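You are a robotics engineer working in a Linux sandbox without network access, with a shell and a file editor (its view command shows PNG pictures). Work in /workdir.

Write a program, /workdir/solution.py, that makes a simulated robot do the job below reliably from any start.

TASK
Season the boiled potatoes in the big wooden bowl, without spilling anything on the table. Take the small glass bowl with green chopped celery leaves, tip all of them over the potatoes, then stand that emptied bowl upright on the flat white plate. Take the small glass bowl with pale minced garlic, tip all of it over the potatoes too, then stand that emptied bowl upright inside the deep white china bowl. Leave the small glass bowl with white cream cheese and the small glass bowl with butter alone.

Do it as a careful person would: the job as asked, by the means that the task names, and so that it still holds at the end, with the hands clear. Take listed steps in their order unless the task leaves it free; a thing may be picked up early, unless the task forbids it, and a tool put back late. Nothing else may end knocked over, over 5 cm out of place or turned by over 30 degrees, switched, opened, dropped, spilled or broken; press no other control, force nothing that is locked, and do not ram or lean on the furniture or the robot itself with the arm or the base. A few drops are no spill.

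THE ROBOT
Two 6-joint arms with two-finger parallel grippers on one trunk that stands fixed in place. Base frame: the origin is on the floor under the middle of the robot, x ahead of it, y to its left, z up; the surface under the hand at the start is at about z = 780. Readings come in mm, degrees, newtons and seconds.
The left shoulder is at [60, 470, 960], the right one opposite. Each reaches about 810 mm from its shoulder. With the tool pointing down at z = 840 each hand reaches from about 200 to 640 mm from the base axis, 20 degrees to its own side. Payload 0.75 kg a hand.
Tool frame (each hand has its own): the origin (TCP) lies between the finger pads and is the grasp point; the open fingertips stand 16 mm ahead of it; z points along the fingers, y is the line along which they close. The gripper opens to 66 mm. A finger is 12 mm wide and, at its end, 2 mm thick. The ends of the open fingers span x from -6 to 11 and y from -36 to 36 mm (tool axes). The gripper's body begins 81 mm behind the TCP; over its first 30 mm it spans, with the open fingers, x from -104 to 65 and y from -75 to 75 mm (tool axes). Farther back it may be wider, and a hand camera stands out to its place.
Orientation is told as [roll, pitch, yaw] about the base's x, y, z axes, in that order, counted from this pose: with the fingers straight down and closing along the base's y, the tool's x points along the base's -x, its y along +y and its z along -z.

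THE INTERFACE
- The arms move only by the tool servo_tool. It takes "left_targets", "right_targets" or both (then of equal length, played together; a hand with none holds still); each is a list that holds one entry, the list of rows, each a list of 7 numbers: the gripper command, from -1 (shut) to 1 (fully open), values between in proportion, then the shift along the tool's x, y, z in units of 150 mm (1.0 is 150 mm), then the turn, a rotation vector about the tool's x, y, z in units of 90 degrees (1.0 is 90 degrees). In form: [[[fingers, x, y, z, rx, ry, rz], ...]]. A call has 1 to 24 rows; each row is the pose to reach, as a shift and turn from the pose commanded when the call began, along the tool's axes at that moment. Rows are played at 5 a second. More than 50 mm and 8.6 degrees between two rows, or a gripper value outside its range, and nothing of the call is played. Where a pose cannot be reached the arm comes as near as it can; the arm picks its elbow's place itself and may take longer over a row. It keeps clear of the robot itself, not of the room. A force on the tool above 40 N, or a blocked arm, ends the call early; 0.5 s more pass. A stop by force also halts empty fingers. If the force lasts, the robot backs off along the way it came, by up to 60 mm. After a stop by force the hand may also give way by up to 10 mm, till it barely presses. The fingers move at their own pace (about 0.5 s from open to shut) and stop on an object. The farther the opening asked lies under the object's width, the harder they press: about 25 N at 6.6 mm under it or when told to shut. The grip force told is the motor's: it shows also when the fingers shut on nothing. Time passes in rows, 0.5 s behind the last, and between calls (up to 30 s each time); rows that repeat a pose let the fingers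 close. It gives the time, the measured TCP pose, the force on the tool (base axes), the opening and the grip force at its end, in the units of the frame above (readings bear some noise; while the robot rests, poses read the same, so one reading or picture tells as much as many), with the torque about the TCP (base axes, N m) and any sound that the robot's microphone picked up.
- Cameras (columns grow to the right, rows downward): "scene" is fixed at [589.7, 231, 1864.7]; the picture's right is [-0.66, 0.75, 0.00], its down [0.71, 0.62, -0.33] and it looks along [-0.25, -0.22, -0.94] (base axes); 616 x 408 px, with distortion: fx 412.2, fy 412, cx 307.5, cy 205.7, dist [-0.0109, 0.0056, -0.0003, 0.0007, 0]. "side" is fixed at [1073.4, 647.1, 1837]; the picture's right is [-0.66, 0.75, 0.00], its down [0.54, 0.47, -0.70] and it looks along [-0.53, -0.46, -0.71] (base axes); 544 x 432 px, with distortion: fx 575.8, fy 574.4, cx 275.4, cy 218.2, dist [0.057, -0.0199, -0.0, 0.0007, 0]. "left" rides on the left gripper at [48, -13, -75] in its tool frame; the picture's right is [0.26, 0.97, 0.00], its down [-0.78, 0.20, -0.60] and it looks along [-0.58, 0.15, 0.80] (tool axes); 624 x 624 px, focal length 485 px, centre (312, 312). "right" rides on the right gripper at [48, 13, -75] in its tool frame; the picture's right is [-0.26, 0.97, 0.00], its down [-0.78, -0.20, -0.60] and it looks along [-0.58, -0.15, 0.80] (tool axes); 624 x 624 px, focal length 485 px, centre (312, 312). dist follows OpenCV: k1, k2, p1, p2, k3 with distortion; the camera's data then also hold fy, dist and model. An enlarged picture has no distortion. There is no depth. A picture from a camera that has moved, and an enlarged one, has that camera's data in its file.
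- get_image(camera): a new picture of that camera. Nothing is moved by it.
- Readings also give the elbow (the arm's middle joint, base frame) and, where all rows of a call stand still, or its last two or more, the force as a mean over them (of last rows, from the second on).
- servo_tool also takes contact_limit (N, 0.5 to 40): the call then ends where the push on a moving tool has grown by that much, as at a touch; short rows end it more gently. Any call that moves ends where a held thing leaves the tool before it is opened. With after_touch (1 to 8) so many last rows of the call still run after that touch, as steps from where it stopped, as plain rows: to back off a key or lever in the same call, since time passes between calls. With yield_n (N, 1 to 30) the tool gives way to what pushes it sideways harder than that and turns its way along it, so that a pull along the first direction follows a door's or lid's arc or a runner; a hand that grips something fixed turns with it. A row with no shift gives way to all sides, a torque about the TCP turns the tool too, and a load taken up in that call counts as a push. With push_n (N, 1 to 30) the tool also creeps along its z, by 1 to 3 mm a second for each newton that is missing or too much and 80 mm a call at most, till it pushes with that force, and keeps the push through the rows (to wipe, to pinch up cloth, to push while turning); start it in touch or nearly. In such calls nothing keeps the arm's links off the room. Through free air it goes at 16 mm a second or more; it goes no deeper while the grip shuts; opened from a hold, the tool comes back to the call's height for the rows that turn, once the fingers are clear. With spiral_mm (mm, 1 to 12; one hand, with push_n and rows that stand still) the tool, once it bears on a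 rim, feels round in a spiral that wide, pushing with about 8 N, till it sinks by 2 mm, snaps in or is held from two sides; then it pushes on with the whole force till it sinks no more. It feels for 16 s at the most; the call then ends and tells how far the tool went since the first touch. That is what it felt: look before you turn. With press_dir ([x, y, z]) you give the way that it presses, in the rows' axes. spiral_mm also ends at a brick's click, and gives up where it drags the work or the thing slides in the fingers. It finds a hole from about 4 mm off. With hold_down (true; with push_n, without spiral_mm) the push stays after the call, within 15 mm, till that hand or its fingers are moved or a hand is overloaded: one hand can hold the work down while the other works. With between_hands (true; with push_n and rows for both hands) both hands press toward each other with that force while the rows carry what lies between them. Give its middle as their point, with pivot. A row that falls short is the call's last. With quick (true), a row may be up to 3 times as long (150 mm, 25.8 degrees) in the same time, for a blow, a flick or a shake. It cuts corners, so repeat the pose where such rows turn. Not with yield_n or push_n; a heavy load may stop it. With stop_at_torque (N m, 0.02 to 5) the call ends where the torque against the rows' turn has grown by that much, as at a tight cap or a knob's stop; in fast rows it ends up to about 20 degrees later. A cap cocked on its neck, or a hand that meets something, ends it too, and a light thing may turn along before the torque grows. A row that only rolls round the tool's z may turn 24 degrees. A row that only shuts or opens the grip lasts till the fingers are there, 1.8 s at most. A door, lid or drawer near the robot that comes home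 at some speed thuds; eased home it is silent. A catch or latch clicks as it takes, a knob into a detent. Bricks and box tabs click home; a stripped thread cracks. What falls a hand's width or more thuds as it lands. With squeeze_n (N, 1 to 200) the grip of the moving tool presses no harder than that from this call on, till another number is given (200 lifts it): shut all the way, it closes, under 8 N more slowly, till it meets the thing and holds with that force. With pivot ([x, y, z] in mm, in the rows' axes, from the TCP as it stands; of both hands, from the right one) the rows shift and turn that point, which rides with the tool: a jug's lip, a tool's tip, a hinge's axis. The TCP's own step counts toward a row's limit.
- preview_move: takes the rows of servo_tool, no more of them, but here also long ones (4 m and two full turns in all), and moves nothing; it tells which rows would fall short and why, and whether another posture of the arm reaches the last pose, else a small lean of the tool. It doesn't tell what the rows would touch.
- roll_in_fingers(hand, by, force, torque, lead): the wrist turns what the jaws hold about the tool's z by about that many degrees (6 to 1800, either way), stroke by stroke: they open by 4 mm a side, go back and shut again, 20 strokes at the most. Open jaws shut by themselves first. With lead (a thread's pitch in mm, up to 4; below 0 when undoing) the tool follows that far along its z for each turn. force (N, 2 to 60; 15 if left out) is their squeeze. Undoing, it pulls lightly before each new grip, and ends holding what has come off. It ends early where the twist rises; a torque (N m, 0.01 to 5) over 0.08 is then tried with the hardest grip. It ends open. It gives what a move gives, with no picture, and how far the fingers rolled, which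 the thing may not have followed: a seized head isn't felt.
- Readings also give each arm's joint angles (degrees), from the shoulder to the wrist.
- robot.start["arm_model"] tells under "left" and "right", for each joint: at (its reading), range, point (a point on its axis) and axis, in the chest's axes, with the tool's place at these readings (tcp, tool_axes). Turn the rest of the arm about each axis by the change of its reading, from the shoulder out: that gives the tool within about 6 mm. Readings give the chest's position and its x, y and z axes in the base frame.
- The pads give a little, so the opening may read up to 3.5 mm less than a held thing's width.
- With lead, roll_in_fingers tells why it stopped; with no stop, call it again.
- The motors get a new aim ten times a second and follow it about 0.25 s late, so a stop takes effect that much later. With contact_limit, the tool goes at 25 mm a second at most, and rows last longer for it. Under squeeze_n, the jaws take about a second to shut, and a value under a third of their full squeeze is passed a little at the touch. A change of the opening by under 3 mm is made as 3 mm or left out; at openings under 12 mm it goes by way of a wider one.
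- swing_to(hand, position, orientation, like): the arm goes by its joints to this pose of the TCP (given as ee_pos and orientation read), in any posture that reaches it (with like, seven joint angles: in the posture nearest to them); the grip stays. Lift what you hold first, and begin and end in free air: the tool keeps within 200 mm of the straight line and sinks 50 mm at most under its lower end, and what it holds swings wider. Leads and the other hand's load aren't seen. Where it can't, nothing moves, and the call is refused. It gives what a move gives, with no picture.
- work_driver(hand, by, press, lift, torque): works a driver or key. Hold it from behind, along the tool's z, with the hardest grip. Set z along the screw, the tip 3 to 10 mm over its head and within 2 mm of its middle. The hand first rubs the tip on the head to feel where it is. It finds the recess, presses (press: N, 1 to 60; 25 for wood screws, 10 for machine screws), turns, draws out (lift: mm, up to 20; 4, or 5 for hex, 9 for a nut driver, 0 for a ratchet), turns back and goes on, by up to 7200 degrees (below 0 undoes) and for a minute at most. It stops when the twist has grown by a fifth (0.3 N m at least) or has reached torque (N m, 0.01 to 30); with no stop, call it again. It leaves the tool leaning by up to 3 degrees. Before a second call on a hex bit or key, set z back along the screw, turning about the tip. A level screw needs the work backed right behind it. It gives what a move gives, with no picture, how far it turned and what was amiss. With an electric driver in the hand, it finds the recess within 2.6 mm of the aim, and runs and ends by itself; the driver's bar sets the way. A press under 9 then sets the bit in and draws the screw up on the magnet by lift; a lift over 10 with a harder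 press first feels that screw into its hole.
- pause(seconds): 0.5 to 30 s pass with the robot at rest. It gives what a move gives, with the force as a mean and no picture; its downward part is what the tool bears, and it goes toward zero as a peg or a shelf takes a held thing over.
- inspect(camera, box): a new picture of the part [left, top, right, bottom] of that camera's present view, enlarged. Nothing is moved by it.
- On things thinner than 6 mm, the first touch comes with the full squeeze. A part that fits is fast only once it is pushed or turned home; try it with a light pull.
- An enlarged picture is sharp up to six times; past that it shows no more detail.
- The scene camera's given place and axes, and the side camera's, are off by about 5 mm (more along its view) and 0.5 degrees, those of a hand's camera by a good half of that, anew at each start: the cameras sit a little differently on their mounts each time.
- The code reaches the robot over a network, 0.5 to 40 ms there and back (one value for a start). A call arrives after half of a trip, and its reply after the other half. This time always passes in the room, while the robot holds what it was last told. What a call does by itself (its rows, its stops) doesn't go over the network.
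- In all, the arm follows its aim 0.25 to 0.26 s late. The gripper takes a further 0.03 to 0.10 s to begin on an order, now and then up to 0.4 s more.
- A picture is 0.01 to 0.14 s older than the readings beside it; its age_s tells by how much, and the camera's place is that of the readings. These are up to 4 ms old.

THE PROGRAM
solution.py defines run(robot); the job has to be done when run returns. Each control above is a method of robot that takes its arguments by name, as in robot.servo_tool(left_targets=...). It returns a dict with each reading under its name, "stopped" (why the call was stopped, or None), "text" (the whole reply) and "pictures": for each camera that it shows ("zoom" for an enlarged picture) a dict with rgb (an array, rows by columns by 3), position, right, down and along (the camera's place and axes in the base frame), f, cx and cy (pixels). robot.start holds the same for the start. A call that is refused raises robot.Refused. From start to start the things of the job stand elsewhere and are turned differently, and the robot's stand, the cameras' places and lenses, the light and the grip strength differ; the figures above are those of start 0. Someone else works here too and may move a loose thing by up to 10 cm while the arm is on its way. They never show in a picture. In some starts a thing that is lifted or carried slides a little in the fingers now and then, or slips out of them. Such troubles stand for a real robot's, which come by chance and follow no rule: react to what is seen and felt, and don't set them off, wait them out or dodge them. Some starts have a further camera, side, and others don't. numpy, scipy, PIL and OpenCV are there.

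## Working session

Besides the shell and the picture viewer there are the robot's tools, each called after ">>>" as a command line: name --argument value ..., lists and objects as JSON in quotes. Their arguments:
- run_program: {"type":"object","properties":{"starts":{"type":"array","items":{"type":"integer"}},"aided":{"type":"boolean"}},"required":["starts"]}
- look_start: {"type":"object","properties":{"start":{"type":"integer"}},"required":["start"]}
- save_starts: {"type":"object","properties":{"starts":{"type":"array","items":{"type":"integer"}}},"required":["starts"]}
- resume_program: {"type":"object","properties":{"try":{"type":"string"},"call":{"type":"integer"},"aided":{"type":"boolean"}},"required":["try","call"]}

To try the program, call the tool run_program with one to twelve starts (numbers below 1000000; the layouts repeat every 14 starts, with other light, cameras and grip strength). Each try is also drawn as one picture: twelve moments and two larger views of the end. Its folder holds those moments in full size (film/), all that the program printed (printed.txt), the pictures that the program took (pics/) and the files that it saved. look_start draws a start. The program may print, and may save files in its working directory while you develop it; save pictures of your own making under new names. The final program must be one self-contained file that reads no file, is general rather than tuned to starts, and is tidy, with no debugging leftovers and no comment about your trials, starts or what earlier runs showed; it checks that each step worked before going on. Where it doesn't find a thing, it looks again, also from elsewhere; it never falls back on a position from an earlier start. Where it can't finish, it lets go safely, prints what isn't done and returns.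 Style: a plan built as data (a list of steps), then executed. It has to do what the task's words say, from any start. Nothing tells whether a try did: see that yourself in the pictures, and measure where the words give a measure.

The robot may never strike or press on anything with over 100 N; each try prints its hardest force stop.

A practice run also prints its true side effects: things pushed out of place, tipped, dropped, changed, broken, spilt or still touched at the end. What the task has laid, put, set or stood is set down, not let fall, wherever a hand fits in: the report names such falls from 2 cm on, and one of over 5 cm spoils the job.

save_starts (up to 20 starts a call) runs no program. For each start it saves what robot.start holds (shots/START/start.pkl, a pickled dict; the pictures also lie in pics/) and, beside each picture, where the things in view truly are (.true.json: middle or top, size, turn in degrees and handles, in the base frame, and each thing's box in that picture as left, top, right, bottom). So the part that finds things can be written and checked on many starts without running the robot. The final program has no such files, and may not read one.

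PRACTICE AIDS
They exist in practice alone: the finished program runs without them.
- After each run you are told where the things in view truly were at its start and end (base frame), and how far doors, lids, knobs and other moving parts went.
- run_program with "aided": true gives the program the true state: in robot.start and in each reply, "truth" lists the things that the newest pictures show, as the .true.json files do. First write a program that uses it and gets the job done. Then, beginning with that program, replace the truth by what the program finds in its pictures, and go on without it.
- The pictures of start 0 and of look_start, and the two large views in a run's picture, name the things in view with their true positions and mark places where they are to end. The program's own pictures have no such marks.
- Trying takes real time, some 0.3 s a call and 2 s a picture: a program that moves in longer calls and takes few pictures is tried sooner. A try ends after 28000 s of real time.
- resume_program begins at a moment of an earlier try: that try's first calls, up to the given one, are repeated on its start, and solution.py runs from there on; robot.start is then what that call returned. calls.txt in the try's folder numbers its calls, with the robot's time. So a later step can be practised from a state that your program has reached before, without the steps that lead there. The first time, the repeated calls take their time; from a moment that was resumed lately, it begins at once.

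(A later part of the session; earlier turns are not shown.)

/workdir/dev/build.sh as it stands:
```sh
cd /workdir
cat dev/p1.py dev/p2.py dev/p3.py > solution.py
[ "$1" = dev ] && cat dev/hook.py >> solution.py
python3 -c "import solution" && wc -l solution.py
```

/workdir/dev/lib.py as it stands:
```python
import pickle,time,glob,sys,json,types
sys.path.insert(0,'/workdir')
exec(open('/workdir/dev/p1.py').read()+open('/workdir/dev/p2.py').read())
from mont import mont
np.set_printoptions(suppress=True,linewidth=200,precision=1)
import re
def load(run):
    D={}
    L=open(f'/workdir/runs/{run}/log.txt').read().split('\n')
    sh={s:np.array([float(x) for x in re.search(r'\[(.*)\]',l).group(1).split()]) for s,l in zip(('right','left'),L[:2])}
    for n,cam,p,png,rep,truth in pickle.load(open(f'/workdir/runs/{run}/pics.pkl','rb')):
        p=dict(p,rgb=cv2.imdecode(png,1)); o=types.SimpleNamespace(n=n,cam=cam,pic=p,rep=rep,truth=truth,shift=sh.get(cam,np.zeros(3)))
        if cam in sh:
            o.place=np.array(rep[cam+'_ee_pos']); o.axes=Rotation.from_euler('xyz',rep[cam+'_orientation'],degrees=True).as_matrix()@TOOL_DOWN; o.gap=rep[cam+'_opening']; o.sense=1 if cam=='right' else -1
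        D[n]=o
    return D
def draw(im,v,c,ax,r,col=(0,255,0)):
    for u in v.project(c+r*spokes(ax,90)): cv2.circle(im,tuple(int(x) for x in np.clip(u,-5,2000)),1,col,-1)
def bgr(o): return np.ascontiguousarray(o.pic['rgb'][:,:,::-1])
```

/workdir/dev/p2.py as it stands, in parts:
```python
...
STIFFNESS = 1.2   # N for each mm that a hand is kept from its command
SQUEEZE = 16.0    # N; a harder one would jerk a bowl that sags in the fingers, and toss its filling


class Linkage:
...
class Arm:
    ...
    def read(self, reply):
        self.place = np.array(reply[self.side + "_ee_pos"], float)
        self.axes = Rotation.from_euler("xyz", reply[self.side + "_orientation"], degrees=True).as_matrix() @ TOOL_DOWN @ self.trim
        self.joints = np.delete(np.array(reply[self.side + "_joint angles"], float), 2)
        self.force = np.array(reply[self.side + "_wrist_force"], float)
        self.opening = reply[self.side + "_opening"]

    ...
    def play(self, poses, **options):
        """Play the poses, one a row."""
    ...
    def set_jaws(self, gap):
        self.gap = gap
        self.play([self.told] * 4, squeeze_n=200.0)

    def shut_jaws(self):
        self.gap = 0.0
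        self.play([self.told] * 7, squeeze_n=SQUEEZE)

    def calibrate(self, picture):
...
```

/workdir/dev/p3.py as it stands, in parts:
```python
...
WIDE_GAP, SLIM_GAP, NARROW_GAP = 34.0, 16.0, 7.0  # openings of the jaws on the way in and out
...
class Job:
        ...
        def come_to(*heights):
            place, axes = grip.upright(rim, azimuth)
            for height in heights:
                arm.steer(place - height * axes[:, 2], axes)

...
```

```bash
cd /workdir && cat dev/p3.py
```

```text
# ---------------------------------------------------------------- finding things

TABLE_MIDDLE = np.array([480.0, 20.0, TABLE])
TILES = [np.array([x, y, FILL_Z]) for x in (360.0, 640.0) for y in (-300.0, 30.0, 360.0)]
LOOKOUTS = np.array([[61.0, 5.0, 67.0, -3.0, 101.0, 20.0],  # postures from which a hand's camera overlooks the table
                     [54.0, 0.0, 73.0, 0.0, 107.0, 54.0],
                     [37.0, -18.0, 92.0, 0.0, 107.0, 37.0]])


class Scene:
    """Where the middles of the rims are, as the fixed cameras tell."""

    def __init__(self, robot, arms):
        self.robot, self.arms = robot, arms
        self.cameras = [name for name in ("scene", "side") if name in robot.start["pictures"]]
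        self.places = {}
        self.bystanders = []     # spoon and jug as cylinders, with x and y counted from the wooden bowl
        self.bias = np.zeros(3)  # from a place in these pictures to the same place for the hands

    def look(self, camera):
        return View(self.robot.get_image(camera=camera)["pictures"][camera])

    def enlarge(self, camera, wide, centre, half):
        corners = wide.project(centre + 1.1 * half * spokes(UP, 12))
        low = np.clip(corners.min(0), 0, wide.size - 20)
        high = np.clip(corners.max(0), low + 20, wide.size)
        reply = self.robot.inspect(camera=camera, box=[int(v) for v in (*low, *high)])
        return View(reply["pictures"]["zoom"], white=wide.white)

    def hand_views(self):
        """Pictures that the free hands take from high over the table."""
        for arm in self.arms:
            for lookout in LOOKOUTS if arm.gap > 0 else []:
                arm.swing(lookout)
                view = arm.look_past_fingers()
                arm.park()
                yield view, TABLE_MIDDLE, 520

    def wide_views(self):
        for camera in self.cameras:
            yield self.look(camera), TABLE_MIDDLE, 520
        yield from self.hand_views()

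    def close_views(self, tiles):
        for camera in self.cameras:
            wide = self.look(camera)
            for tile in tiles:
                yield self.enlarge(camera, wide, tile, 215), tile, 200
        yield from self.hand_views()

    def find_vessels(self, vessels):
        missing = list(vessels)
        for view, centre, reach in self.wide_views():
            for vessel in list(missing):
                score, place = match_vessel(view, vessel, at_height(centre, vessel.rim_z), reach, least=0.75)
                if score > 0.66:
                    self.places[vessel] = place
                    missing.remove(vessel)
                    if vessel is WOOD:
                        self.bystanders = self.find_bystanders(view, place) or self.bystanders
            if not missing:
                return
        raise Setback(f"the {missing[0].name} isn't to be seen")

    @staticmethod
    def find_bystanders(view, wood):
        """The spoon that leans in the wooden bowl, and the jug beside it."""
        grid, image, valid = view.plan(wood + 25 * UP, 260, 2.0)
        spoon = (grid - wood)[colour_mask("purple", image, view.white) & valid]
        cells = np.unique(np.round(spoon[:, :2] / 15), axis=0) * 15
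        found = [(x, y, 16.0, WOOD.rim_z + 10 + 0.6 * np.clip(np.hypot(x, y) - WOOD.radius, -50, 75)) for x, y in cells]
        score, jug = match_vessel(view, JUG, at_height(wood, JUG.rim_z), 260)
        return found + ([(*(jug - wood)[:2], 100.0, TABLE + 120)] if score > 0.55 else [])

    def find_filled(self, glass, hint):
        for view, centre, reach in self.close_views(sorted(TILES, key=lambda tile: apart(tile, hint))):
            share, patch = match_filling(view, glass, centre, reach, self.places[WOOD])
            if share > 0.6:
                score, place = match_ring(view, at_height(patch, glass.rim_z), 25)
                if score > 0.45:
                    self.places[glass] = place
                    return
        raise Setback(f"the {glass.name} isn't to be seen")

    def find_emptied(self, glass, hint, reach):
        for view, _, _ in self.close_views([hint]):
            score, place = match_ring(view, hint, reach)
            if score > 0.4:
                self.places[glass] = place
                return
        raise Setback(f"the emptied {glass.name} isn't to be seen")

    def still_there(self, vessel):
        """Whether a vessel that a hand partly hides shows where it was."""
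        for camera in self.cameras:
            score, place = match_vessel(self.look(camera), vessel, self.places[vessel], 120)
            if score > 0.3:
                return apart(place, self.places[vessel]) < (15 if camera == self.cameras[0] else 35)
        return False

    def offset(self, arm):
        return self.bias + arm.rise * UP

    def place(self, vessel, arm):
        return self.places[vessel] + self.offset(arm)

    def obstacles(self, arm, *but):
        """All that stands about, as cylinders (x, y, radius, top) where that arm will meet them."""
        wood = self.places[WOOD]
        cylinders = [(*place[:2], vessel.radius + 2, place[2]) for vessel, place in self.places.items() if vessel not in but]
        cylinders += [(wood[0] + x, wood[1] + y, radius, top) for x, y, radius, top in self.bystanders]
        return np.array(cylinders) + np.insert(self.offset(arm), 2, 0.0)


# ---------------------------------------------------------------- doing the steps

WIDE_GAP, SLIM_GAP, NARROW_GAP = 34.0, 16.0, 7.0  # openings of the jaws on the way in and out
EMPTY_JAWS = 1.0                                  # a glass wall keeps them wider than this
LEAN_ERROR = 5.0                                  # a leaning hand's camera shows things that much too far ahead
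SAFE_DEPTH = -1.0                                 # a shallower pinch is renewed before tipping
ATTEMPTS = 6


@dataclass
class Bowl:
    """How far the work on one glass bowl has got."""
    arm: Arm = None
    grip: Grip = None          # while it is held
    origin: np.ndarray = None  # where the hand took it from
    pattern: np.ndarray = None  # of its filling, as the hand's camera saw it then
    takings: int = 0
    tippings: int = 0
    emptied: bool = False
    leftovers: bool = False
    stood: bool = False
    checked: bool = False


class Job:
    def __init__(self, robot):
        self.arms = [Arm(robot, side) for side in ("right", "left")]
        for arm in self.arms:
            if arm.side in robot.start["pictures"]:
                arm.calibrate(robot.start["pictures"][arm.side])
        self.scene = Scene(robot, self.arms)
        self.bowls = {step.glass: Bowl() for step in PLAN}

    def due(self, step):
        bowl = self.bowls[step.glass]
        done = {"take": bowl.grip is not None or bowl.stood, "tip": bowl.emptied, "stand": bowl.stood, "check": bowl.checked}
        return not done[step.action]

    # ---- take

    def take(self, step):
        glass, target, bowl, scene = step.glass, step.target, self.bowls[step.glass], self.scene
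        before = scene.places.get(glass)
        for arm in self.arms:
            arm.park()
        scene.find_vessels([WOOD, PLATE, CHINA])
        if bowl.tippings:
            scene.find_emptied(glass, at_height(before, glass.rim_z), 110)
        else:
            scene.find_filled(glass, scene.places[target] if before is None else before)
        seen = scene.places[glass]
        arm = bowl.arm = min(self.arms, key=lambda a: sum(apart(a.linkage.shoulder, scene.places[v]) for v in (glass, target)))
        housed = apart(seen, scene.places[target]) < target.radius - GLASS_FOOT
        guess = scene.place(glass, arm) + housed * target.floor * UP
        grip = Grip(arm.sense)
        azimuth = choose_azimuth(arm, grip, guess, scene.obstacles(arm, glass, target if housed else None))
        if azimuth is None:
            raise Setback(f"there is no room for the hand at the {glass.name}")
        arm.gap = JAW_SPAN
        arm.swing_to(*grip.overlooking(guess, azimuth))

        rim, axis = self.spot_glass(arm.look(), guess, 50)
        seen_twice = before is not None and apart(before, seen) < 6
        if apart(rim, guess) > 28 and not seen_twice:
            raise Setback(f"the {glass.name} isn't where it was seen")
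        rim = arm.place + arm.level(axis) @ (rim - arm.place)
        rim = self.pinch(arm, azimuth, rim, tight=housed and target.tight)
        if not bowl.tippings:
            scene.bias, arm.rise = FLAT * (rim - seen), rim[2] - glass.rim_z
        bowl.grip, bowl.origin = Grip(arm.sense, rim[2] - arm.place[2]), rim
        bowl.takings += 1
        bowl.pattern = bowl.grip.pattern(arm.look_past_fingers(), *arm.pose)

    @staticmethod
    def spot_glass(view, guess, reach):
        """The middle and axis of a standing glass bowl's rim, as a hand's camera shows it from above."""
        score, centre = match_glass(view, guess, reach, 0.12)
        share, centre, axis = fit_glass(view, centre, 8.0)
        if score < 0.25 or share < 0.25 or angle_between(axis, UP) > 14:
            raise Setback("no upright glass bowl shows under the hand")
        return centre, axis

    @staticmethod
    def track_glass(view, rim, reach):
        """The middle of that rim from close by, where the fingers hide much of it; None if it doesn't show."""
        score, centre = match_glass(view, rim, reach, 0.0)
        share, centre, _ = fit_glass(view, centre, 0.4)
        return centre if min(score, share) > 0.15 else None

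    def pinch(self, arm, azimuth, rim, tight):
        """Come down with a finger on either side of the wall, and shut them; gives the rim's last place.
        The jaws narrow while their tips are above the filling, so that none of it gets between them and the wall."""
        grip = Grip(arm.sense, flare=GLASS_FLARE - 6 * tight)

        def come_to(*heights):
            place, axes = grip.upright(rim, azimuth)
            for height in heights:
                arm.steer(place - height * axes[:, 2], axes)

        arm.gap = WIDE_GAP
        come_to(NEAR + 20, NEAR)
        rim = self.track_glass(arm.look(), rim, 14)
        if rim is None:
            raise Setback("the glass bowl no longer shows under the hand")
        arm.gap = SLIM_GAP if tight else WIDE_GAP
        come_to(NEAR - 15, 15)
        closer = self.track_glass(arm.look(), rim, 10)
        rim = rim if closer is None else closer
        place, axes = grip.upright(rim, azimuth)
        if abs((place - arm.place) @ axes[:, 1]) > 5:
            come_to(13)
        arm.set_jaws(NARROW_GAP)
        come_to(6, 0)
        arm.shut_jaws()
        if not EMPTY_JAWS < arm.opening < NARROW_GAP or arm.place[2] > place[2] + 8:
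            raise Setback("the fingers didn't get the glass bowl's wall")
        return rim

    def carry(self, glass, place, axes):
        """Take the bowl to that pose of the hand, above what stands between."""
        bowl = self.bowls[glass]
        arm, grip = bowl.arm, bowl.grip
        start, end = grip.rim(*arm.pose), grip.rim(place, axes)
        height = carry_height(start, end, self.scene.obstacles(arm, glass)) + SAG
        first = grip.upright(at_height(start, max(height, start[2])), grip.azimuth(arm.axes))
        arm.follow([first, (place + max(0.0, height - end[2]) * UP, axes), (place, axes)])
        if arm.opening < EMPTY_JAWS:
            raise Setback(f"the {glass.name} has slipped out of the fingers")

    def confirm_from_aside(self, glass, vessel, pose):
        """Hold the bowl aside while that vessel is found anew, and come back to the pose if it hasn't moved."""
        bowl, before = self.bowls[glass], self.scene.places[vessel]
        arm = bowl.arm
        aside = at_height(arm.linkage.shoulder + 470 * heading(-5 * arm.sense), TABLE + 200)
        self.carry(glass, *bowl.grip.upright(aside, -65 * arm.sense))
        self.scene.find_vessels([vessel])
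        if apart(before, self.scene.places[vessel]) > 8:
            raise Setback(f"the {vessel.name} wasn't where it had been seen")
        self.carry(glass, *pose)

    def put_back(self, glass):
        bowl = self.bowls[glass]
        arm = bowl.arm
        azimuth = choose_azimuth(arm, bowl.grip, bowl.origin, self.scene.obstacles(arm, glass), arm.pose)
        azimuth = bowl.grip.azimuth(arm.axes) if azimuth is None else azimuth
        self.carry(glass, *bowl.grip.upright(bowl.origin + HOVER * UP, azimuth))
        self.scene.places[glass] = self.set_down(bowl, bowl.origin, azimuth) - self.scene.offset(arm)

    # ---- tip

    def tip(self, step):
        glass, bowl, scene = step.glass, self.bowls[step.glass], self.scene
        arm = bowl.arm
        poses = choose_pour(arm, bowl.grip, scene.place(step.target, arm), scene.obstacles(arm, glass), arm.pose)
        if poses is None:
            raise Setback(f"the arm can't tip the {glass.name} over the potatoes")
        self.carry(glass, *poses[0])
        if not bowl.tippings:
            bowl.grip = bowl.grip.as_slid(bowl.pattern, arm.look_past_fingers(), *arm.pose)
        if bowl.grip.depth < SAFE_DEPTH and bowl.takings < 3:
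            self.put_back(glass)
            raise Setback(f"the {glass.name} has slid in the fingers")
        if not scene.still_there(step.target):
            self.confirm_from_aside(glass, step.target, poses[0])
        try:
            arm.follow(poses, stride=20.0, twist=7.0)
            place, axes = poses[-1]
            arm.play([(place + lift * UP, axes) for lift in (0, 0, 14, -6, 14, -6, 14, 0, 0)])
            bowl.tippings += 1
            bowl.emptied = True
        finally:
            reached = np.argmin([np.linalg.norm(turn_vector(arm.axes.T @ axes)) for _, axes in poses])
            arm.follow(poses[reached::-1], stride=30.0, twist=8.4)

    # ---- stand

    def stand(self, step):
        glass, target, bowl, scene = step.glass, step.target, self.bowls[step.glass], self.scene
        arm = bowl.arm
        seat = (target.floor + GLASS_HEIGHT - target.height) * UP
        goal = scene.place(target, arm)
        azimuth = choose_azimuth(arm, bowl.grip, goal + seat, scene.obstacles(arm, glass, target), arm.pose)
        if azimuth is None:
            raise Setback(f"there is no room for the hand at the {target.name}")
        leaning = turn(-28 * heading(azimuth + 90)) @ bowl.grip.upright(goal, azimuth)[1]
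        lookout = bowl.grip.holding(at_height(goal, TABLE + arm.rise + 150), leaning)
        self.carry(glass, *lookout)
        view = arm.look_past_fingers()
        view.mask(view.project(bowl.grip.rim(*arm.pose) + (GLASS_RADIUS + 2) * spokes(arm.axes @ bowl.grip.axis, 60)))
        score, seen = match_vessel(view, target, goal, 40, step=1.0, least=0.22)
        if score > 0.45:
            goal = seen - LEAN_ERROR * heading(azimuth)
        else:
            self.confirm_from_aside(glass, target, lookout)
        rim = self.set_down(bowl, goal + seat, azimuth, tight=target.tight)
        scene.places[glass] = rim - scene.offset(arm)

        view = arm.look()
        rim = self.spot_glass(view, rim, 30)[0]
        score, seen = match_vessel(view, target, at_height(goal, rim[2] - seat[2]), 40, step=1.0, least=0.3)
        if score > 0.45 and apart(rim, seen) > target.room + 12 and bowl.takings < 4:
            raise Setback(f"the {glass.name} stands off the middle of the {target.name}")
        bowl.leftovers = shows_leftovers(view, glass, rim)
        if bowl.leftovers and bowl.tippings < (2 if target.tight else 3):
            bowl.emptied = False
            raise Setback(f"something is left in the {glass.name}")
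        bowl.stood = True

    @staticmethod
    def set_down(bowl, rim, azimuth, tight=False):
        """Lower the bowl till it bears, let go and draw the fingers out; gives the rim's place.
        Where it is tight, the hand leans in over the bowl."""
        arm, grip = bowl.arm, bowl.grip
        place, axes = grip.upright(rim, azimuth)
        if tight:
            inward = unit(FLAT * (rim - place))
            lean = turn(5 * np.cross(UP, inward))
            edge = rim - GLASS_HEIGHT * UP + GLASS_FOOT * inward
            place, axes = edge + lean @ (place - edge) + 2 * inward, lean @ axes
        for height in (75, 40, 22):
            arm.steer(place + height * UP, axes)
        free = [min(arm.resistance(), 6.0)]
        while arm.resistance() < np.median(free) + 4.2:
            free.append(arm.resistance())
            if len(free) > 14:
                raise Setback("the glass bowl met nothing to stand on")
            arm.shift(-4 * UP)
        if arm.place[2] > place[2] + 27:
            raise Setback("the glass bowl met something too soon")
        rim = grip.rim(*arm.pose)
        arm.shift((arm.resistance() - np.median(free)) * UP)
        bowl.grip = None
        Job.withdraw(arm)
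        arm.steer(*grip.overlooking(rim, azimuth), stride=20.0)
        return rim

    @staticmethod
    def withdraw(arm):
        """Open the jaws a little and draw them back along the fingers, then open them wide."""
        arm.set_jaws(max(arm.gap, SLIM_GAP))
        arm.shift(-(SAG + NEAR + 10) * arm.axes[:, 2], stride=10.0)
        arm.gap = JAW_SPAN

    # ---- check

    def check(self, step):
        bowl, scene = self.bowls[step.glass], self.scene
        for arm in self.arms:
            arm.park()
        scene.find_vessels([step.target])
        seat = at_height(scene.places[step.target], step.glass.rim_z + step.target.floor)
        try:
            scene.find_emptied(step.glass, seat, step.target.room + 20)
        except Setback:
            bowl.stood = False
            raise
        bowl.checked = True

    # ---- when something has gone wrong

    def recover(self):
        """Note a bowl that has got away, and bring the empty hands up into free air."""
        for glass, bowl in self.bowls.items():
            if bowl.grip is not None and bowl.arm.opening < EMPTY_JAWS:
                self.scene.places[glass] = at_height(bowl.grip.rim(*bowl.arm.pose) - self.scene.bias, glass.rim_z)
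                bowl.grip = None
        for arm in self.arms:
            if arm.gap < JAW_SPAN and not any(bowl.grip and bowl.arm is arm for bowl in self.bowls.values()):
                self.withdraw(arm)
                arm.shift((HOVER - NEAR) * UP)

    def clear_hands(self):
        """Put a bowl that is still held back where it came from, and swing the arms aside."""
        for glass, bowl in self.bowls.items():
            if bowl.grip is not None:
                self.put_back(glass)
        for arm in self.arms:
            arm.park()


def attempt(robot, action, *arguments):
    """Run an action; print what went wrong with it and tell whether it worked."""
    try:
        action(*arguments)
        return True
    except (Setback, robot.Refused) as trouble:
        print(f"Trouble: {trouble}.")
        return False


def run(robot):
    job = Job(robot)
    failures = dict.fromkeys(PLAN, 0)
    while (step := next(filter(job.due, PLAN), None)) is not None and failures[step] < ATTEMPTS:
        if not attempt(robot, getattr(job, step.action), step):
            failures[step] += 1
            attempt(robot, job.recover)
    for _ in range(3):
        if attempt(robot, job.clear_hands):
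            break
        attempt(robot, job.recover)
    undone = [step.words for step in PLAN if job.due(step)]
    undone += [f"get the last bits out of the {glass.name}" for glass, bowl in job.bowls.items() if bowl.leftovers]
    print(f"Not done: {'; '.join(undone)}." if undone else "Both bowls are emptied over the potatoes and stand in their places.")
```

```bash
cd /workdir && cat dev/probe.py && echo ------- && cat dev/hook.py && echo ------- && cat dev/dep.py && echo ------ && cat dev/specks.py && echo ----- && cat dev/stray.py
```

```text
# ---- probe: pictures after each sub-move of the pinch, only the first take
_play3=Arm.play
_P={'on':False}
def _play4(self,poses,**k):
    _play3(self,poses,**k)
    if _P['on'] and self.place[2]<TABLE+62:
        self.robot.get_image(camera=self.side); self.robot.get_image(camera='scene')
Arm.play=_play4
_pinch=Job.pinch
def _pinch2(self,*a,**k):
    _P['on']=True
    try: return _pinch(self,*a,**k)
    finally: _P['on']=False
Job.pinch=_pinch2
PLAN=PLAN[:1]
Job.clear_hands=lambda s:None
-------


# ================= development logging (not part of the final program)
import pickle as _pk, time as _tm, traceback as _tb
np.set_printoptions(suppress=True, linewidth=220, precision=1)
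_L=[]; _S={'n':0,'pic':None}
def _log(*a): _L.append(' '.join(str(x) for x in a))
def _fmt(r):
    if isinstance(r,tuple): return ' '.join(_fmt(x) for x in r)
    if isinstance(r,(float,np.floating)): return '%.2f'%r
    if isinstance(r,np.ndarray) and r.shape==(3,) and abs(np.linalg.norm(r)-1)<1e-3: return 'ax'+str((np.degrees(np.arcsin(r))[:2]).round(1))
    return str(r)
def _wrap(name,show=lambda a:''):
    f=globals()[name]
    def g(*a,**k):
        r=f(*a,**k); _log('   ',name,show(a),_fmt(r)); return r
    globals()[name]=g
_wrap('match_vessel',lambda a:a[1].name+' guess '+str(a[2])); _wrap('match_filling',lambda a:a[1].name); _wrap('match_ring'); _wrap('match_glass',lambda a:'guess '+str(a[1])); _wrap('fit_glass'); _wrap('match_fingers'); _wrap('choose_azimuth'); _wrap('shows_leftovers')
_play=Arm.play
def _play2(self,poses,**k):
    try: _play(self,poses,**k)
    finally: _log('  #%d %s n%d'%(_S['n'],self.side[0],len(poses)),self.place,'lag',self.place-self.told[0],turn_vector(self.axes@self.told[1].T),'F',self.force,'gap %.1f'%self.opening,'q',self.joints.round(),'res %.1f'%self.resistance(),'t %.0f'%_S.get('t',0))
Arm.play=_play2
for _n in ('take','tip','stand','check','recover','clear_hands','put_back','confirm_from_aside'):
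    def _mk(n):
        f=getattr(Job,n)
        def g(self,*a):
            _log('==',n,(getattr(a[0],"words",None) or a[0].name) if a else '')
            try: return f(self,*a)
            except Exception as e: _log('!!',repr(e)); raise
        setattr(Job,n,g)
    _mk(_n)
_slid=Grip.as_slid
def _slid2(self,*a):
    r=_slid(self,*a); _log('    grip %.1f -> %.1f'%(self.depth,r.depth),'nomatch' if r is self else ''); return r
Grip.as_slid=_slid2
class _Proxy:
    def __init__(s,r): s._r=r; s.start=r.start; s.Refused=r.Refused; s.D=[]; s.last=r.start
    def __getattr__(s,n):
        f=getattr(s._r,n)
        def g(**k):
            _S['n']+=1; r=f(**k)
            if 'clock' in r: _S['t']=r['clock']; s.last=r
            if r.get('stopped') or 'ound' in r.get('text','') or 'thud' in r.get('text',''): _log('  TEXT',r.get('stopped'),[l for l in r['text'].split('\n') if 'ound' in l or 'thud' in l or 'stop' in l])
            if n in('get_image','inspect'):
                T=[(t['name'].split()[-2][:5] if t['name']!='side plate' else 'plate',t['centre'],t['tilt']) for t in r.get('truth') or [] if t['name'] in('small glass bowl','wooden bowl','side plate','serving dish')]
                _log('  #%d PIC'%_S['n'],n,k['camera'],' '.join('%s%s/%s'%(a,[int(v) for v in b],c) for a,b,c in T).replace(', ',','))
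                p=next(iter(r['pictures'].values()))
                s.D.append((_S['n'],k['camera'],{a:b for a,b in p.items() if a!='rgb'},cv2.imencode('.png',np.asarray(p['rgb']))[1],{a:b for a,b in s.last.items() if a not in('pictures','text','truth')},r.get('truth')))
            return r
        return g
_run=run
def run(robot):
    p=_Proxy(robot)
    try: _run(p)
    except Exception: _log(_tb.format_exc()); print(_tb.format_exc()[-600:])
    open('log.txt','w').write('\n'.join(_L)+'\n'); _pk.dump(p.D,open('pics.pkl','wb'))
-------
import re,sys,numpy as np
for run in sys.argv[1:]:
    L=open(f'/workdir/runs/{run}/log.txt').read().split('\n'); out=[]; gap=66; rimz=0; pend=None; d0=0; g0=0; prev=None
    for l in L:
        m=re.match(r'\s+#(\d+) ([lr]) n(\d+) \[([^\]]*)\].*gap ([\d.-]+)',l)
        if m:
            z=float(m.group(4).split()[2]); g=float(m.group(5))
            if g<5.5 and gap>5.5: d0=rimz-z; g0=g
            if g>10 and gap<5.5: pend=(m.group(2),d0,prev,g0,gap)
            gap=g; prev=z
        m=re.match(r'\s+fit_glass\s+[\d.]+ \[([^\]]*)\]',l)
        if m:
            rimz=float(m.group(1).split()[2])
            if pend: out.append('%s %.0f->%.0f (g %.1f %.1f)'%(pend[0],pend[1],rimz-pend[2],pend[3],pend[4])); pend=None
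        if 'leftovers' in l and 'True' in l: out[-1]+=' LEFT'
    print(run,' | '.join(out))
------
exec(open('/workdir/dev/lib.py').read())
def pic(f):
    j=json.load(open(f[:-4]+'.json')); j['rgb']=cv2.imread(f)[:,:,::-1]
    return j
def green(I):
    t=np.log(cv2.GaussianBlur(I,(0,0),1.2)+6); y=t[...,1]-t[...,2]-np.maximum(t[...,0]-t[...,1],0)
    return y-cv2.GaussianBlur(y,(0,0),7)
ims=[]
for run in sys.argv[1:]:
    F=sorted(glob.glob(f'/workdir/runs/{run}/pics/*_scene.png')); a,b=View(pic(F[1])),View(pic(F[-1]))
    sc,w=match_vessel(a,WOOD,np.array([480,20,WOOD.rim_z]),520)
    c=at_height(w,TABLE)+[70,-90,0]
    g,B,valid=b.plan(c,330,1.5); A=a.plan(c,330,1.5)[1]
    d=green(B)-np.maximum(cv2.dilate(green(A),np.ones((3,3))),0)
    wood=cv2.dilate(cv2.morphologyEx(colour_mask('brown',A,a.white).astype(np.uint8),cv2.MORPH_OPEN,np.ones((5,5))),np.ones((7,7)))>0
    ok=valid&~wood&(apart(g,w)>150)&(cv2.erode(B.mean(-1),np.ones((15,15)))>35)&(g[...,1]>w[1]-405)&(g[...,0]>w[0]-235)
    n,lab,st,ce=cv2.connectedComponentsWithStats(((d>0.07)&ok).astype(np.uint8))
    found=[]
    for i in range(1,n):
        x,y=ce[i].astype(int); s=d[lab==i].max()
        if st[i,4]>=4 and st[i,4]<70 and s>0.085:
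            found.append(((g[y,x]-w)[:2].round().tolist(),round(float(s),2)))
            P=[np.pad(I,((20,20),(20,20),(0,0)))[y:y+40,x:x+40] for I in (A,B)]
            im=cv2.resize((255*(np.hstack(P)/255.)**0.8).astype(np.uint8)[:,:,::-1],None,fx=2.5,fy=2.5); cv2.putText(im,run.replace('start',''),(2,12),0,0.45,(0,0,255),1); ims.append(im)
    print(run,found)
if ims: cv2.imwrite('/workdir/tmp/a.png',mont(ims,6))
-----
exec(open('/workdir/dev/lib.py').read())
def pic(f):
    j=json.load(open(f[:-4]+'.json')); j['rgb']=cv2.imread(f)[:,:,::-1]
    return j
ims=[]
for run in sys.argv[1:]:
    F=sorted(glob.glob(f'/workdir/runs/{run}/pics/*_scene.png')); a,b=View(pic(F[1])),View(pic(F[-1]))
    sc,w=match_vessel(b,WOOD,np.array([480,20,WOOD.rim_z]),520)
    c=at_height(w,TABLE)+[-20,20,0]
    A,B=[v.plan(c,400,1.4)[1][130:-110].transpose(1,0,2)[::1] if 0 else v.plan(c,400,1.4)[1][:,110:-110] for v in (a,b)]
    A=A*B.mean((0,1))/A.mean((0,1))
    d=np.abs(cv2.GaussianBlur(np.sqrt(A+5)-np.sqrt(B+5),(0,0),1.5)-cv2.GaussianBlur(np.sqrt(A+5)-np.sqrt(B+5),(0,0),8)).max(-1)
    im=(255*(B/255.)**0.8).astype(np.uint8)[:,:,::-1].copy()
    e=cv2.dilate((d>0.55).astype(np.uint8),np.ones((9,9),np.uint8)); cs,_=cv2.findContours(e,cv2.RETR_EXTERNAL,cv2.CHAIN_APPROX_SIMPLE); cv2.drawContours(im,cs,-1,(255,0,255),1)
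    cv2.putText(im,run[9:],(5,18),0,0.6,(0,0,255),2); ims.append(im)
cv2.imwrite('/workdir/tmp/a.png',mont(ims,6))
```

```bash
cd /workdir && cp dev/p2.py dev/p2_043.py && cp dev/p3.py dev/p3_043.py && python3 - <<'E'
import re
p=open('dev/p2.py').read()
p=p.replace('''SQUEEZE = 16.0    # N; a harder one would jerk a bowl that sags in the fingers, and toss its filling
''','''SQUEEZE = 16.0    # N; a harder one would jerk a bowl that sags in the fingers, and toss its filling
TOUCH = 1.0       # N; so light a squeeze lets the fingers glide along a glass wall
''')
p=p.replace('''    def shut_jaws(self):
        self.gap = 0.0
        self.play([self.told] * 7, squeeze_n=SQUEEZE)
''','''    def shut_jaws(self, squeeze):
        self.gap = 0.0
        self.play([self.told] * 7, squeeze_n=squeeze)
''')
open('dev/p2.py','w').write(p)
p=open('dev/p3.py').read()
p=p.replace('''        arm.set_jaws(NARROW_GAP)
        come_to(6, 0)
        arm.shut_jaws()
''','''        arm.set_jaws(NARROW_GAP)
        arm.shut_jaws(TOUCH)
        come_to(6, 0)
        arm.shut_jaws(SQUEEZE)
''')
open('dev/p3.py','w').write(p)
E
sh dev/build.sh dev && cat dev/probe.py >> solution.py && python3 -c "import solution"
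```

```text
1168 solution.py
```

>>> run_program --starts '[50,52,54,59]' --aided true

```text
start 50: the program ran to its end; ended at 32 s after 33 calls; force stops 0; side effects: herb bowl is still touched; picture: runs/060_start50/film.png
truly, at the start (base frame, mm): small glass bowl middle [600.0, -180.0, 801.0], turned -90.0 degrees; wooden bowl middle [580.0, 50.0, 822.0], turned -90.0 degrees; side plate middle [445.0, -190.0, 790.0], turned -90.0 degrees; small glass bowl middle [593.0, 293.0, 801.0], turned -13.0 degrees; serving dish middle [410.0, 364.0, 814.0], turned 73.0 degrees; serving spoon middle [484.0, 46.0, 845.0], turned -134.0 degrees; potato piece middle [507.0, 61.0, 798.0], turned -89.0 degrees; potato piece middle [521.0, 75.0, 795.0], turned -89.0 degrees; potato piece middle [531.0, 47.0, 815.0], turned -97.0 degrees; potato piece middle [537.0, -10.0, 800.0], turned -90.0 degrees; potato piece middle [570.0, 95.0, 814.0], turned -86.0 degrees; potato piece middle [523.0, 30.0, 798.0], turned -93.0 degrees; potato piece middle [554.0, -25.0, 801.0], turned -92.0 degrees; potato piece middle [552.0, 74.0, 797.0], turned -91.0 degrees; potato piece middle [559.0, 10.0, 814.0], turned -89.0 degrees; potato piece middle [563.0, 50.0, 811.0], turned -85.0 degrees
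truly, at the end (base frame, mm): small glass bowl middle [606.0, -180.0, 801.0], turned -97.0 degrees; wooden bowl middle [580.0, 50.0, 822.0], turned -90.0 degrees; side plate middle [445.0, -190.0, 790.0], turned -90.0 degrees; small glass bowl middle [593.0, 293.0, 801.0], turned -13.0 degrees; serving dish middle [410.0, 364.0, 814.0], turned 73.0 degrees; potato piece middle [589.0, -43.0, 807.0], turned -90.0 degrees; potato piece middle [598.0, -31.0, 802.0], turned -95.0 degrees; potato piece middle [554.0, -25.0, 801.0], turned -92.0 degrees; potato piece middle [570.0, -16.0, 793.0], turned -90.0 degrees; potato piece middle [619.0, -18.0, 796.0], turned -100.0 degrees; potato piece middle [581.0, -11.0, 814.0], turned -83.0 degrees; potato piece middle [637.0, -18.0, 812.0], turned -89.0 degrees; potato piece middle [537.0, -10.0, 800.0], turned -90.0 degrees; potato piece middle [606.0, -9.0, 816.0], turned -80.0 degrees; potato piece middle [598.0, -6.0, 794.0], turned -104.0 degrees; potato piece middle [559.0, 10.0, 814.0], turned -89.0 degrees
Both bowls are emptied over the potatoes and stand in their places.

start 52: the program ran to its end; ended at 33 s after 33 calls; force stops 0; side effects: herb bowl is still touched; picture: runs/060_start52/film.png
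truly, at the start (base frame, mm): small glass bowl middle [600.0, -230.0, 801.0], turned -90.0 degrees; wooden bowl middle [580.0, 0.0, 822.0], turned -90.0 degrees; side plate middle [426.0, -287.0, 790.0], turned -102.0 degrees; small glass bowl middle [584.0, 313.0, 801.0], turned 74.0 degrees; serving dish middle [417.0, 321.0, 814.0], turned 1.0 degrees; serving spoon middle [484.0, -4.0, 845.0], turned -134.0 degrees; potato piece middle [507.0, 11.0, 798.0], turned -89.0 degrees; potato piece middle [522.0, -20.0, 798.0], turned -93.0 degrees; potato piece middle [531.0, -3.0, 815.0], turned -97.0 degrees; potato piece middle [537.0, -60.0, 800.0], turned -90.0 degrees; potato piece middle [559.0, -40.0, 814.0], turned -89.0 degrees; potato piece middle [554.0, -75.0, 801.0], turned -92.0 degrees; potato piece middle [544.0, -38.0, 794.0], turned -98.0 degrees; potato piece middle [521.0, 25.0, 795.0], turned -89.0 degrees; potato piece middle [548.0, -22.0, 794.0], turned -89.0 degrees; potato piece middle [563.0, 0.0, 811.0], turned -85.0 degrees
truly, at the end (base frame, mm): small glass bowl middle [600.0, -230.0, 802.0], turned -90.0 degrees; wooden bowl middle [580.0, 0.0, 822.0], turned -90.0 degrees; side plate middle [426.0, -287.0, 790.0], turned -102.0 degrees; small glass bowl middle [584.0, 313.0, 801.0], turned 74.0 degrees; serving dish middle [417.0, 321.0, 814.0], turned 1.0 degrees; potato piece middle [589.0, -93.0, 807.0], turned -90.0 degrees; potato piece middle [598.0, -81.0, 802.0], turned -95.0 degrees; potato piece middle [554.0, -75.0, 801.0], turned -92.0 degrees; potato piece middle [570.0, -66.0, 793.0], turned -90.0 degrees; potato piece middle [619.0, -68.0, 796.0], turned -100.0 degrees; potato piece middle [581.0, -61.0,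 814.0], turned -83.0 degrees; potato piece middle [537.0, -60.0, 800.0], turned -90.0 degrees; potato piece middle [637.0, -68.0, 812.0], turned -89.0 degrees; potato piece middle [606.0, -59.0, 816.0], turned -80.0 degrees; potato piece middle [598.0, -56.0, 794.0], turned -104.0 degrees; potato piece middle [559.0, -40.0, 814.0], turned -89.0 degrees
Both bowls are emptied over the potatoes and stand in their places.

start 54: the program ran to its end; ended at 32 s after 34 calls; force stops 0; side effects: herb bowl is still touched; picture: runs/060_start54/film.png
truly, at the start (base frame, mm): small glass bowl middle [550.0, -230.0, 801.0], turned -90.0 degrees; wooden bowl middle [530.0, 0.0, 822.0], turned -90.0 degrees; side plate middle [395.0, -240.0, 790.0], turned -90.0 degrees; small glass bowl middle [540.0, 230.0, 801.0], turned -90.0 degrees; serving dish middle [402.0, 280.0, 814.0], turned -88.0 degrees; serving spoon middle [434.0, -4.0, 845.0], turned -134.0 degrees; potato piece middle [457.0, 11.0, 798.0], turned -89.0 degrees; potato piece middle [471.0, 25.0, 795.0], turned -89.0 degrees; potato piece middle [481.0, -2.0, 815.0], turned -97.0 degrees; potato piece middle [520.0, 45.0, 814.0], turned -86.0 degrees; potato piece middle [473.0, -19.0, 798.0], turned -93.0 degrees; potato piece middle [502.0, 24.0, 797.0], turned -91.0 degrees; potato piece middle [513.0, 0.0, 811.0], turned -85.0 degrees; potato piece middle [509.0, -40.0, 814.0], turned -89.0 degrees; potato piece middle [534.0, 22.0, 809.0], turned -97.0 degrees; potato piece middle [498.0, -21.0, 794.0], turned -89.0 degrees
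truly, at the end (base frame, mm): small glass bowl middle [556.0, -233.0, 803.0], turned -104.0 degrees; wooden bowl middle [530.0, 0.0, 822.0], turned -90.0 degrees; side plate middle [395.0, -240.0, 790.0], turned -90.0 degrees; small glass bowl middle [540.0, 230.0, 801.0], turned -90.0 degrees; serving dish middle [402.0, 280.0, 814.0], turned -88.0 degrees; potato piece middle [539.0, -93.0, 807.0], turned -90.0 degrees; potato piece middle [548.0, -81.0, 802.0], turned -95.0 degrees; potato piece middle [504.0, -75.0, 801.0], turned -92.0 degrees; potato piece middle [520.0, -66.0, 793.0], turned -90.0 degrees; potato piece middle [569.0, -68.0, 796.0], turned -99.0 degrees; potato piece middle [587.0, -68.0, 812.0], turned -89.0 degrees; potato piece middle [531.0, -61.0, 814.0], turned -83.0 degrees; potato piece middle [487.0, -59.0, 800.0], turned -90.0 degrees; potato piece middle [556.0, -59.0, 816.0], turned -80.0 degrees; potato piece middle [519.0, -46.0, 793.0], turned -90.0 degrees; potato piece middle [584.0, -48.0, 797.0], turned -70.0 degrees
Both bowls are emptied over the potatoes and stand in their places.

start 59: the program ran to its end; ended at 32 s after 34 calls; force stops 0; side effects: herb bowl is still touched; picture: runs/060_start59/film.png
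truly, at the start (base frame, mm): small glass bowl middle [550.0, -230.0, 801.0], turned -90.0 degrees; wooden bowl middle [530.0, 0.0, 822.0], turned -90.0 degrees; side plate middle [395.0, -240.0, 790.0], turned -90.0 degrees; small glass bowl middle [545.0, 264.0, 801.0], turned 3.0 degrees; serving dish middle [366.0, 296.0, 814.0], turned -111.0 degrees; serving spoon middle [434.0, -4.0, 845.0], turned -134.0 degrees; potato piece middle [487.0, -59.0, 800.0], turned -90.0 degrees; potato piece middle [457.0, 11.0, 798.0], turned -89.0 degrees; potato piece middle [481.0, -2.0, 815.0], turned -97.0 degrees; potato piece middle [473.0, -19.0, 798.0], turned -93.0 degrees; potato piece middle [504.0, -75.0, 801.0], turned -92.0 degrees; potato piece middle [509.0, -40.0, 814.0], turned -89.0 degrees; potato piece middle [471.0, 25.0, 795.0], turned -89.0 degrees; potato piece middle [520.0, 45.0, 814.0], turned -86.0 degrees; potato piece middle [494.0, -38.0, 794.0], turned -98.0 degrees; potato piece middle [531.0, -61.0, 814.0], turned -83.0 degrees
truly, at the end (base frame, mm): small glass bowl middle [551.0, -230.0, 801.0], turned -92.0 degrees; wooden bowl middle [530.0, 0.0, 822.0], turned -90.0 degrees; side plate middle [395.0, -240.0, 790.0], turned -90.0 degrees; small glass bowl middle [545.0, 264.0, 801.0], turned 3.0 degrees; serving dish middle [366.0, 296.0, 814.0], turned -111.0 degrees; potato piece middle [539.0, -93.0, 807.0], turned -90.0 degrees; potato piece middle [548.0, -81.0, 802.0], turned -95.0 degrees; potato piece middle [504.0, -75.0, 801.0], turned -92.0 degrees; potato piece middle [520.0, -66.0, 793.0], turned -90.0 degrees; potato piece middle [531.0, -61.0, 814.0], turned -83.0 degrees; potato piece middle [487.0, -59.0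, 800.0], turned -90.0 degrees; potato piece middle [587.0, -68.0, 812.0], turned -89.0 degrees; potato piece middle [556.0, -59.0, 816.0], turned -80.0 degrees; potato piece middle [509.0, -40.0, 814.0], turned -89.0 degrees; potato piece middle [540.0, -38.0, 814.0], turned -91.0 degrees; potato piece middle [494.0, -38.0, 794.0], turned -98.0 degrees
Both bowls are emptied over the potatoes and stand in their places.
```

```bash
cd /workdir && for s in 50 52 54 59; do echo == $s; grep -E '^  #' runs/060_start$s/log.txt | tail -22 | grep -v 'PIC get_image scene' | cut -c1-175 | sed 's/q \[.*\] res/res/; s/wood.*//' ; done; cat dev/probev.py
```

```text
== 50
  #12 PIC get_image right glass[600,-180,801]/0 
  #13 r n2 [ 561.7 -204.2  852.2] lag [-1.6 -1.2  2.5] [0.6 0.5 0.4] F [-15.6  -9.    2.2] gap 34.0 res 2.2 t 22
  #14 r n3 [ 565.1 -201.4  823. ] lag [-1.9 -2.1  0.7] [0.2 0.6 0.1] F [-13.9  -7.5   3. ] gap 34.0 res 1.6 t 24
  #15 PIC get_image right glass[600,-180,801]/0 
  #17 PIC get_image right glass[600,-180,801]/0 
  #18 r n4 [ 566.3 -200.3  823.3] lag [-0.7 -1.   1. ] [0.5 0.2 0.1] F [-14.3  -8.    2.2] gap 6.1 res 1.4 t 25
  #19 PIC get_image right glass[600,-180,801]/0 
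  #21 r n7 [ 566.3 -199.3  823.8] lag [-0.7 -0.   1.5] [0.6 0.2 0.2] F [-6.1 -2.7  2.9] gap 4.1 res 2.0 t 27
  #22 PIC get_image right glass[603,-182,802]/2 
  #24 r n1 [ 567.4 -197.   820.9] lag [-0.9  1.2  5.7] [ 0.8 -0.   0.1] F [-11.9  -6.    6.9] gap 4.1 res 5.7 t 29
  #25 PIC get_image right glass[604,-181,801]/0 
  #27 r n1 [ 571.4 -195.1  812.8] lag [1.5 3.1 7.6] [ 1.1 -0.3 -0. ] F [ 0.9 -0.1  6.9] gap 4.4 res 6.7 t 30
  #28 PIC get_image right glass[606,-180,802]/2 
  #30 r n7 [ 571.6 -195.   812.8] lag [1.7 3.2 7.6] [ 1.1 -0.3 -0. ] F [-10.9  -5.7   6.3] gap 3.7 res 6.4 t 32
  #31 PIC get_image right glass[606,-180,801]/2 
  #33 PIC get_image right glass[606,-180,801]/2 
== 52
  #12 PIC get_image right glass[600,-230,801]/0 
  #13 r n2 [ 564.7 -261.7  850.8] lag [-2.9  0.1  0.7] [ 0.3  0.8 -0.2] F [-14.  -6.   3.] gap 33.8 res 1.6 t 23
  #14 r n3 [ 566.1 -259.7  827.1] lag [-3.1  0.4  2.2] [0.5 0.5 0.1] F [-13.7  -5.8   3. ] gap 33.8 res 2.4 t 24
  #15 PIC get_image right glass[600,-230,801]/0 
  #17 PIC get_image right glass[600,-230,801]/0 
  #18 r n4 [ 567.8 -259.3  827.6] lag [-1.4  0.8  2.7] [0.5 0.3 0.2] F [-9.  -3.1  2.4] gap 6.1 res 2.4 t 26
  #19 PIC get_image right glass[600,-230,801]/0 
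  #21 r n7 [ 568.2 -258.2  827.6] lag [-1.   1.9  2.7] [0.8 0.1 0.1] F [1.  0.1 4. ] gap 3.8 res 3.0 t 28
  #22 PIC get_image right glass[601,-231,801]/1 
  #24 r n1 [ 568.8 -256.8  822.5] lag [0.5 2.8 7.9] [ 0.7 -0.3  0.1] F [-9.6 -3.5  6.5] gap 4.2 res 6.7 t 29
  #25 PIC get_image right glass[601,-231,802]/2 
  #27 r n1 [ 569.5 -255.3  813.4] lag [1.2 4.2 9.7] [ 1.1 -0.5  0.1] F [-4.1 -1.2  7.5] gap 5.3 res 8.0 t 30
  #28 PIC get_image right glass[599,-231,804]/9 
  #30 r n7 [ 570.9 -254.7  814.1] lag [ 2.6  4.8 10.4] [ 1.2 -0.7  0.1] F [-2.8 -0.6  8.8] gap 3.4 res 8.9 t 32
  #31 PIC get_image right glass[600,-230,802]/4 
  #33 PIC get_image right glass[600,-230,802]/4 
== 54
  #13 PIC get_image right glass[550,-230,801]/0 
  #15 r n2 [ 519.7 -265.3  825.8] lag [-3.4 -5.6 -1.7] [-1.   0.4 -0.2] F [-14.8  -5.6   2.6] gap 34.1 res 0.2 t 22
  #16 PIC get_image right glass[550,-230,801]/0 
  #18 PIC get_image right glass[550,-230,801]/0 
  #19 r n4 [ 521.7 -264.1  825.6] lag [-1.4 -4.4 -1.9] [-1.1  0.  -0. ] F [-9.9 -4.8  4. ] gap 6.0 res 0.7 t 24
  #20 PIC get_image right glass[550,-230,801]/0 
  #22 r n7 [ 522.8 -263.9  826. ] lag [-0.3 -4.2 -1.5] [-1.2 -0.2  0.2] F [-8.7 -4.2  3. ] gap 3.6 res 0.5 t 26
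  #23 PIC get_image right glass[554,-233,802]/3 
  #25 r n1 [ 522.4 -261.6  820.9] lag [-0.8 -4.1  2.6] [-0.9 -0.3  0. ] F [-13.9  -4.8   7.6] gap 4.1 res 4.5 t 28
  #26 PIC get_image right glass[554,-233,802]/3 
  #28 r n1 [ 525.4 -261.4  812.4] lag [ 0.3 -4.8  4. ] [-0.7 -0.5  0.1] F [-14.6  -5.    8. ] gap 5.0 res 5.3 t 29
  #29 PIC get_image right glass[555,-234,804]/10 
  #31 r n7 [ 526.5 -260.1  813.2] lag [ 1.4 -3.5  4.8] [-0.7 -0.9  0.1] F [-11.8  -3.4   8.2] gap 3.4 res 5.8 t 31
  #32 PIC get_image right glass[556,-233,803]/6 
  #34 PIC get_image right glass[556,-233,803]/6 
== 59
  #13 PIC get_image right glass[550,-230,801]/0 
  #15 r n2 [ 509.  -250.1  822.8] lag [-2.6  0.   2.1] [ 0.6  0.5 -0.2] F [-13.   -7.1   4.5] gap 34.1 res 2.9 t 23
  #16 PIC get_image right glass[550,-230,801]/0 
  #18 PIC get_image right glass[550,-230,801]/0 
  #19 r n4 [ 509.6 -249.4  823.2] lag [-2.   0.7  2.5] [ 0.4  0.4 -0.2] F [-11.8  -6.9   3.1] gap 6.1 res 2.6 t 25
  #20 PIC get_image right glass[549,-231,801]/0 
  #22 r n7 [ 511.1 -248.8  823.6] lag [-0.5  1.3  2.9] [ 0.6 -0.   0.1] F [-1.4 -2.   5.3] gap 2.9 res 3.7 t 27
  #23 PIC get_image right glass[550,-231,801]/0 
  #25 r n1 [ 512.3 -247.9  817.1] lag [0.4 1.  5.6] [ 0.6 -0.4  0.2] F [-11.5  -6.3   7. ] gap 3.1 res 5.7 t 28
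  #26 PIC get_image right glass[550,-231,802]/2 
  #28 r n1 [ 514.8 -245.5  810.8] lag [2.4 2.  7.7] [ 0.9 -0.6  0.1] F [-3.9 -2.3  8.8] gap 3.2 res 7.5 t 30
  #29 PIC get_image right glass[550,-231,802]/2 
  #31 r n7 [ 515.3 -245.1  810.6] lag [2.9 2.4 7.5] [ 1.  -0.7  0. ] F [-9.7 -5.   6.8] gap 2.6 res 6.6 t 32
  #32 PIC get_image right glass[551,-230,801]/1 
  #34 PIC get_image right glass[551,-230,801]/1 
exec(open('/workdir/dev/lib.py').read())
ims=[]
for run in sys.argv[1:]:
    D=load(run)
    S=[o for o in D.values() if o.cam=='scene' and o.n>10]
    g=[t for t in S[0].truth if t['name']=='small glass bowl']
    first=[o for o in D.values() if o.cam=='scene'][0]
    c=np.array(min([t['centre'] for t in first.truth if t['name']=='small glass bowl'],key=lambda p:p[1]))*[1,1,0]+[40,0,780]
    for o in S[-5:]:
        B=View(o.pic).plan(c,180,1.0)[1]
        im=(255*(B/255.)**0.8).astype(np.uint8)[:,:,::-1].copy()
        cv2.putText(im,run[9:]+' '+str(o.n),(5,18),0,0.6,(0,0,255),2); ims.append(im)
cv2.imwrite('/workdir/tmp/a.png',mont(ims,5))
```

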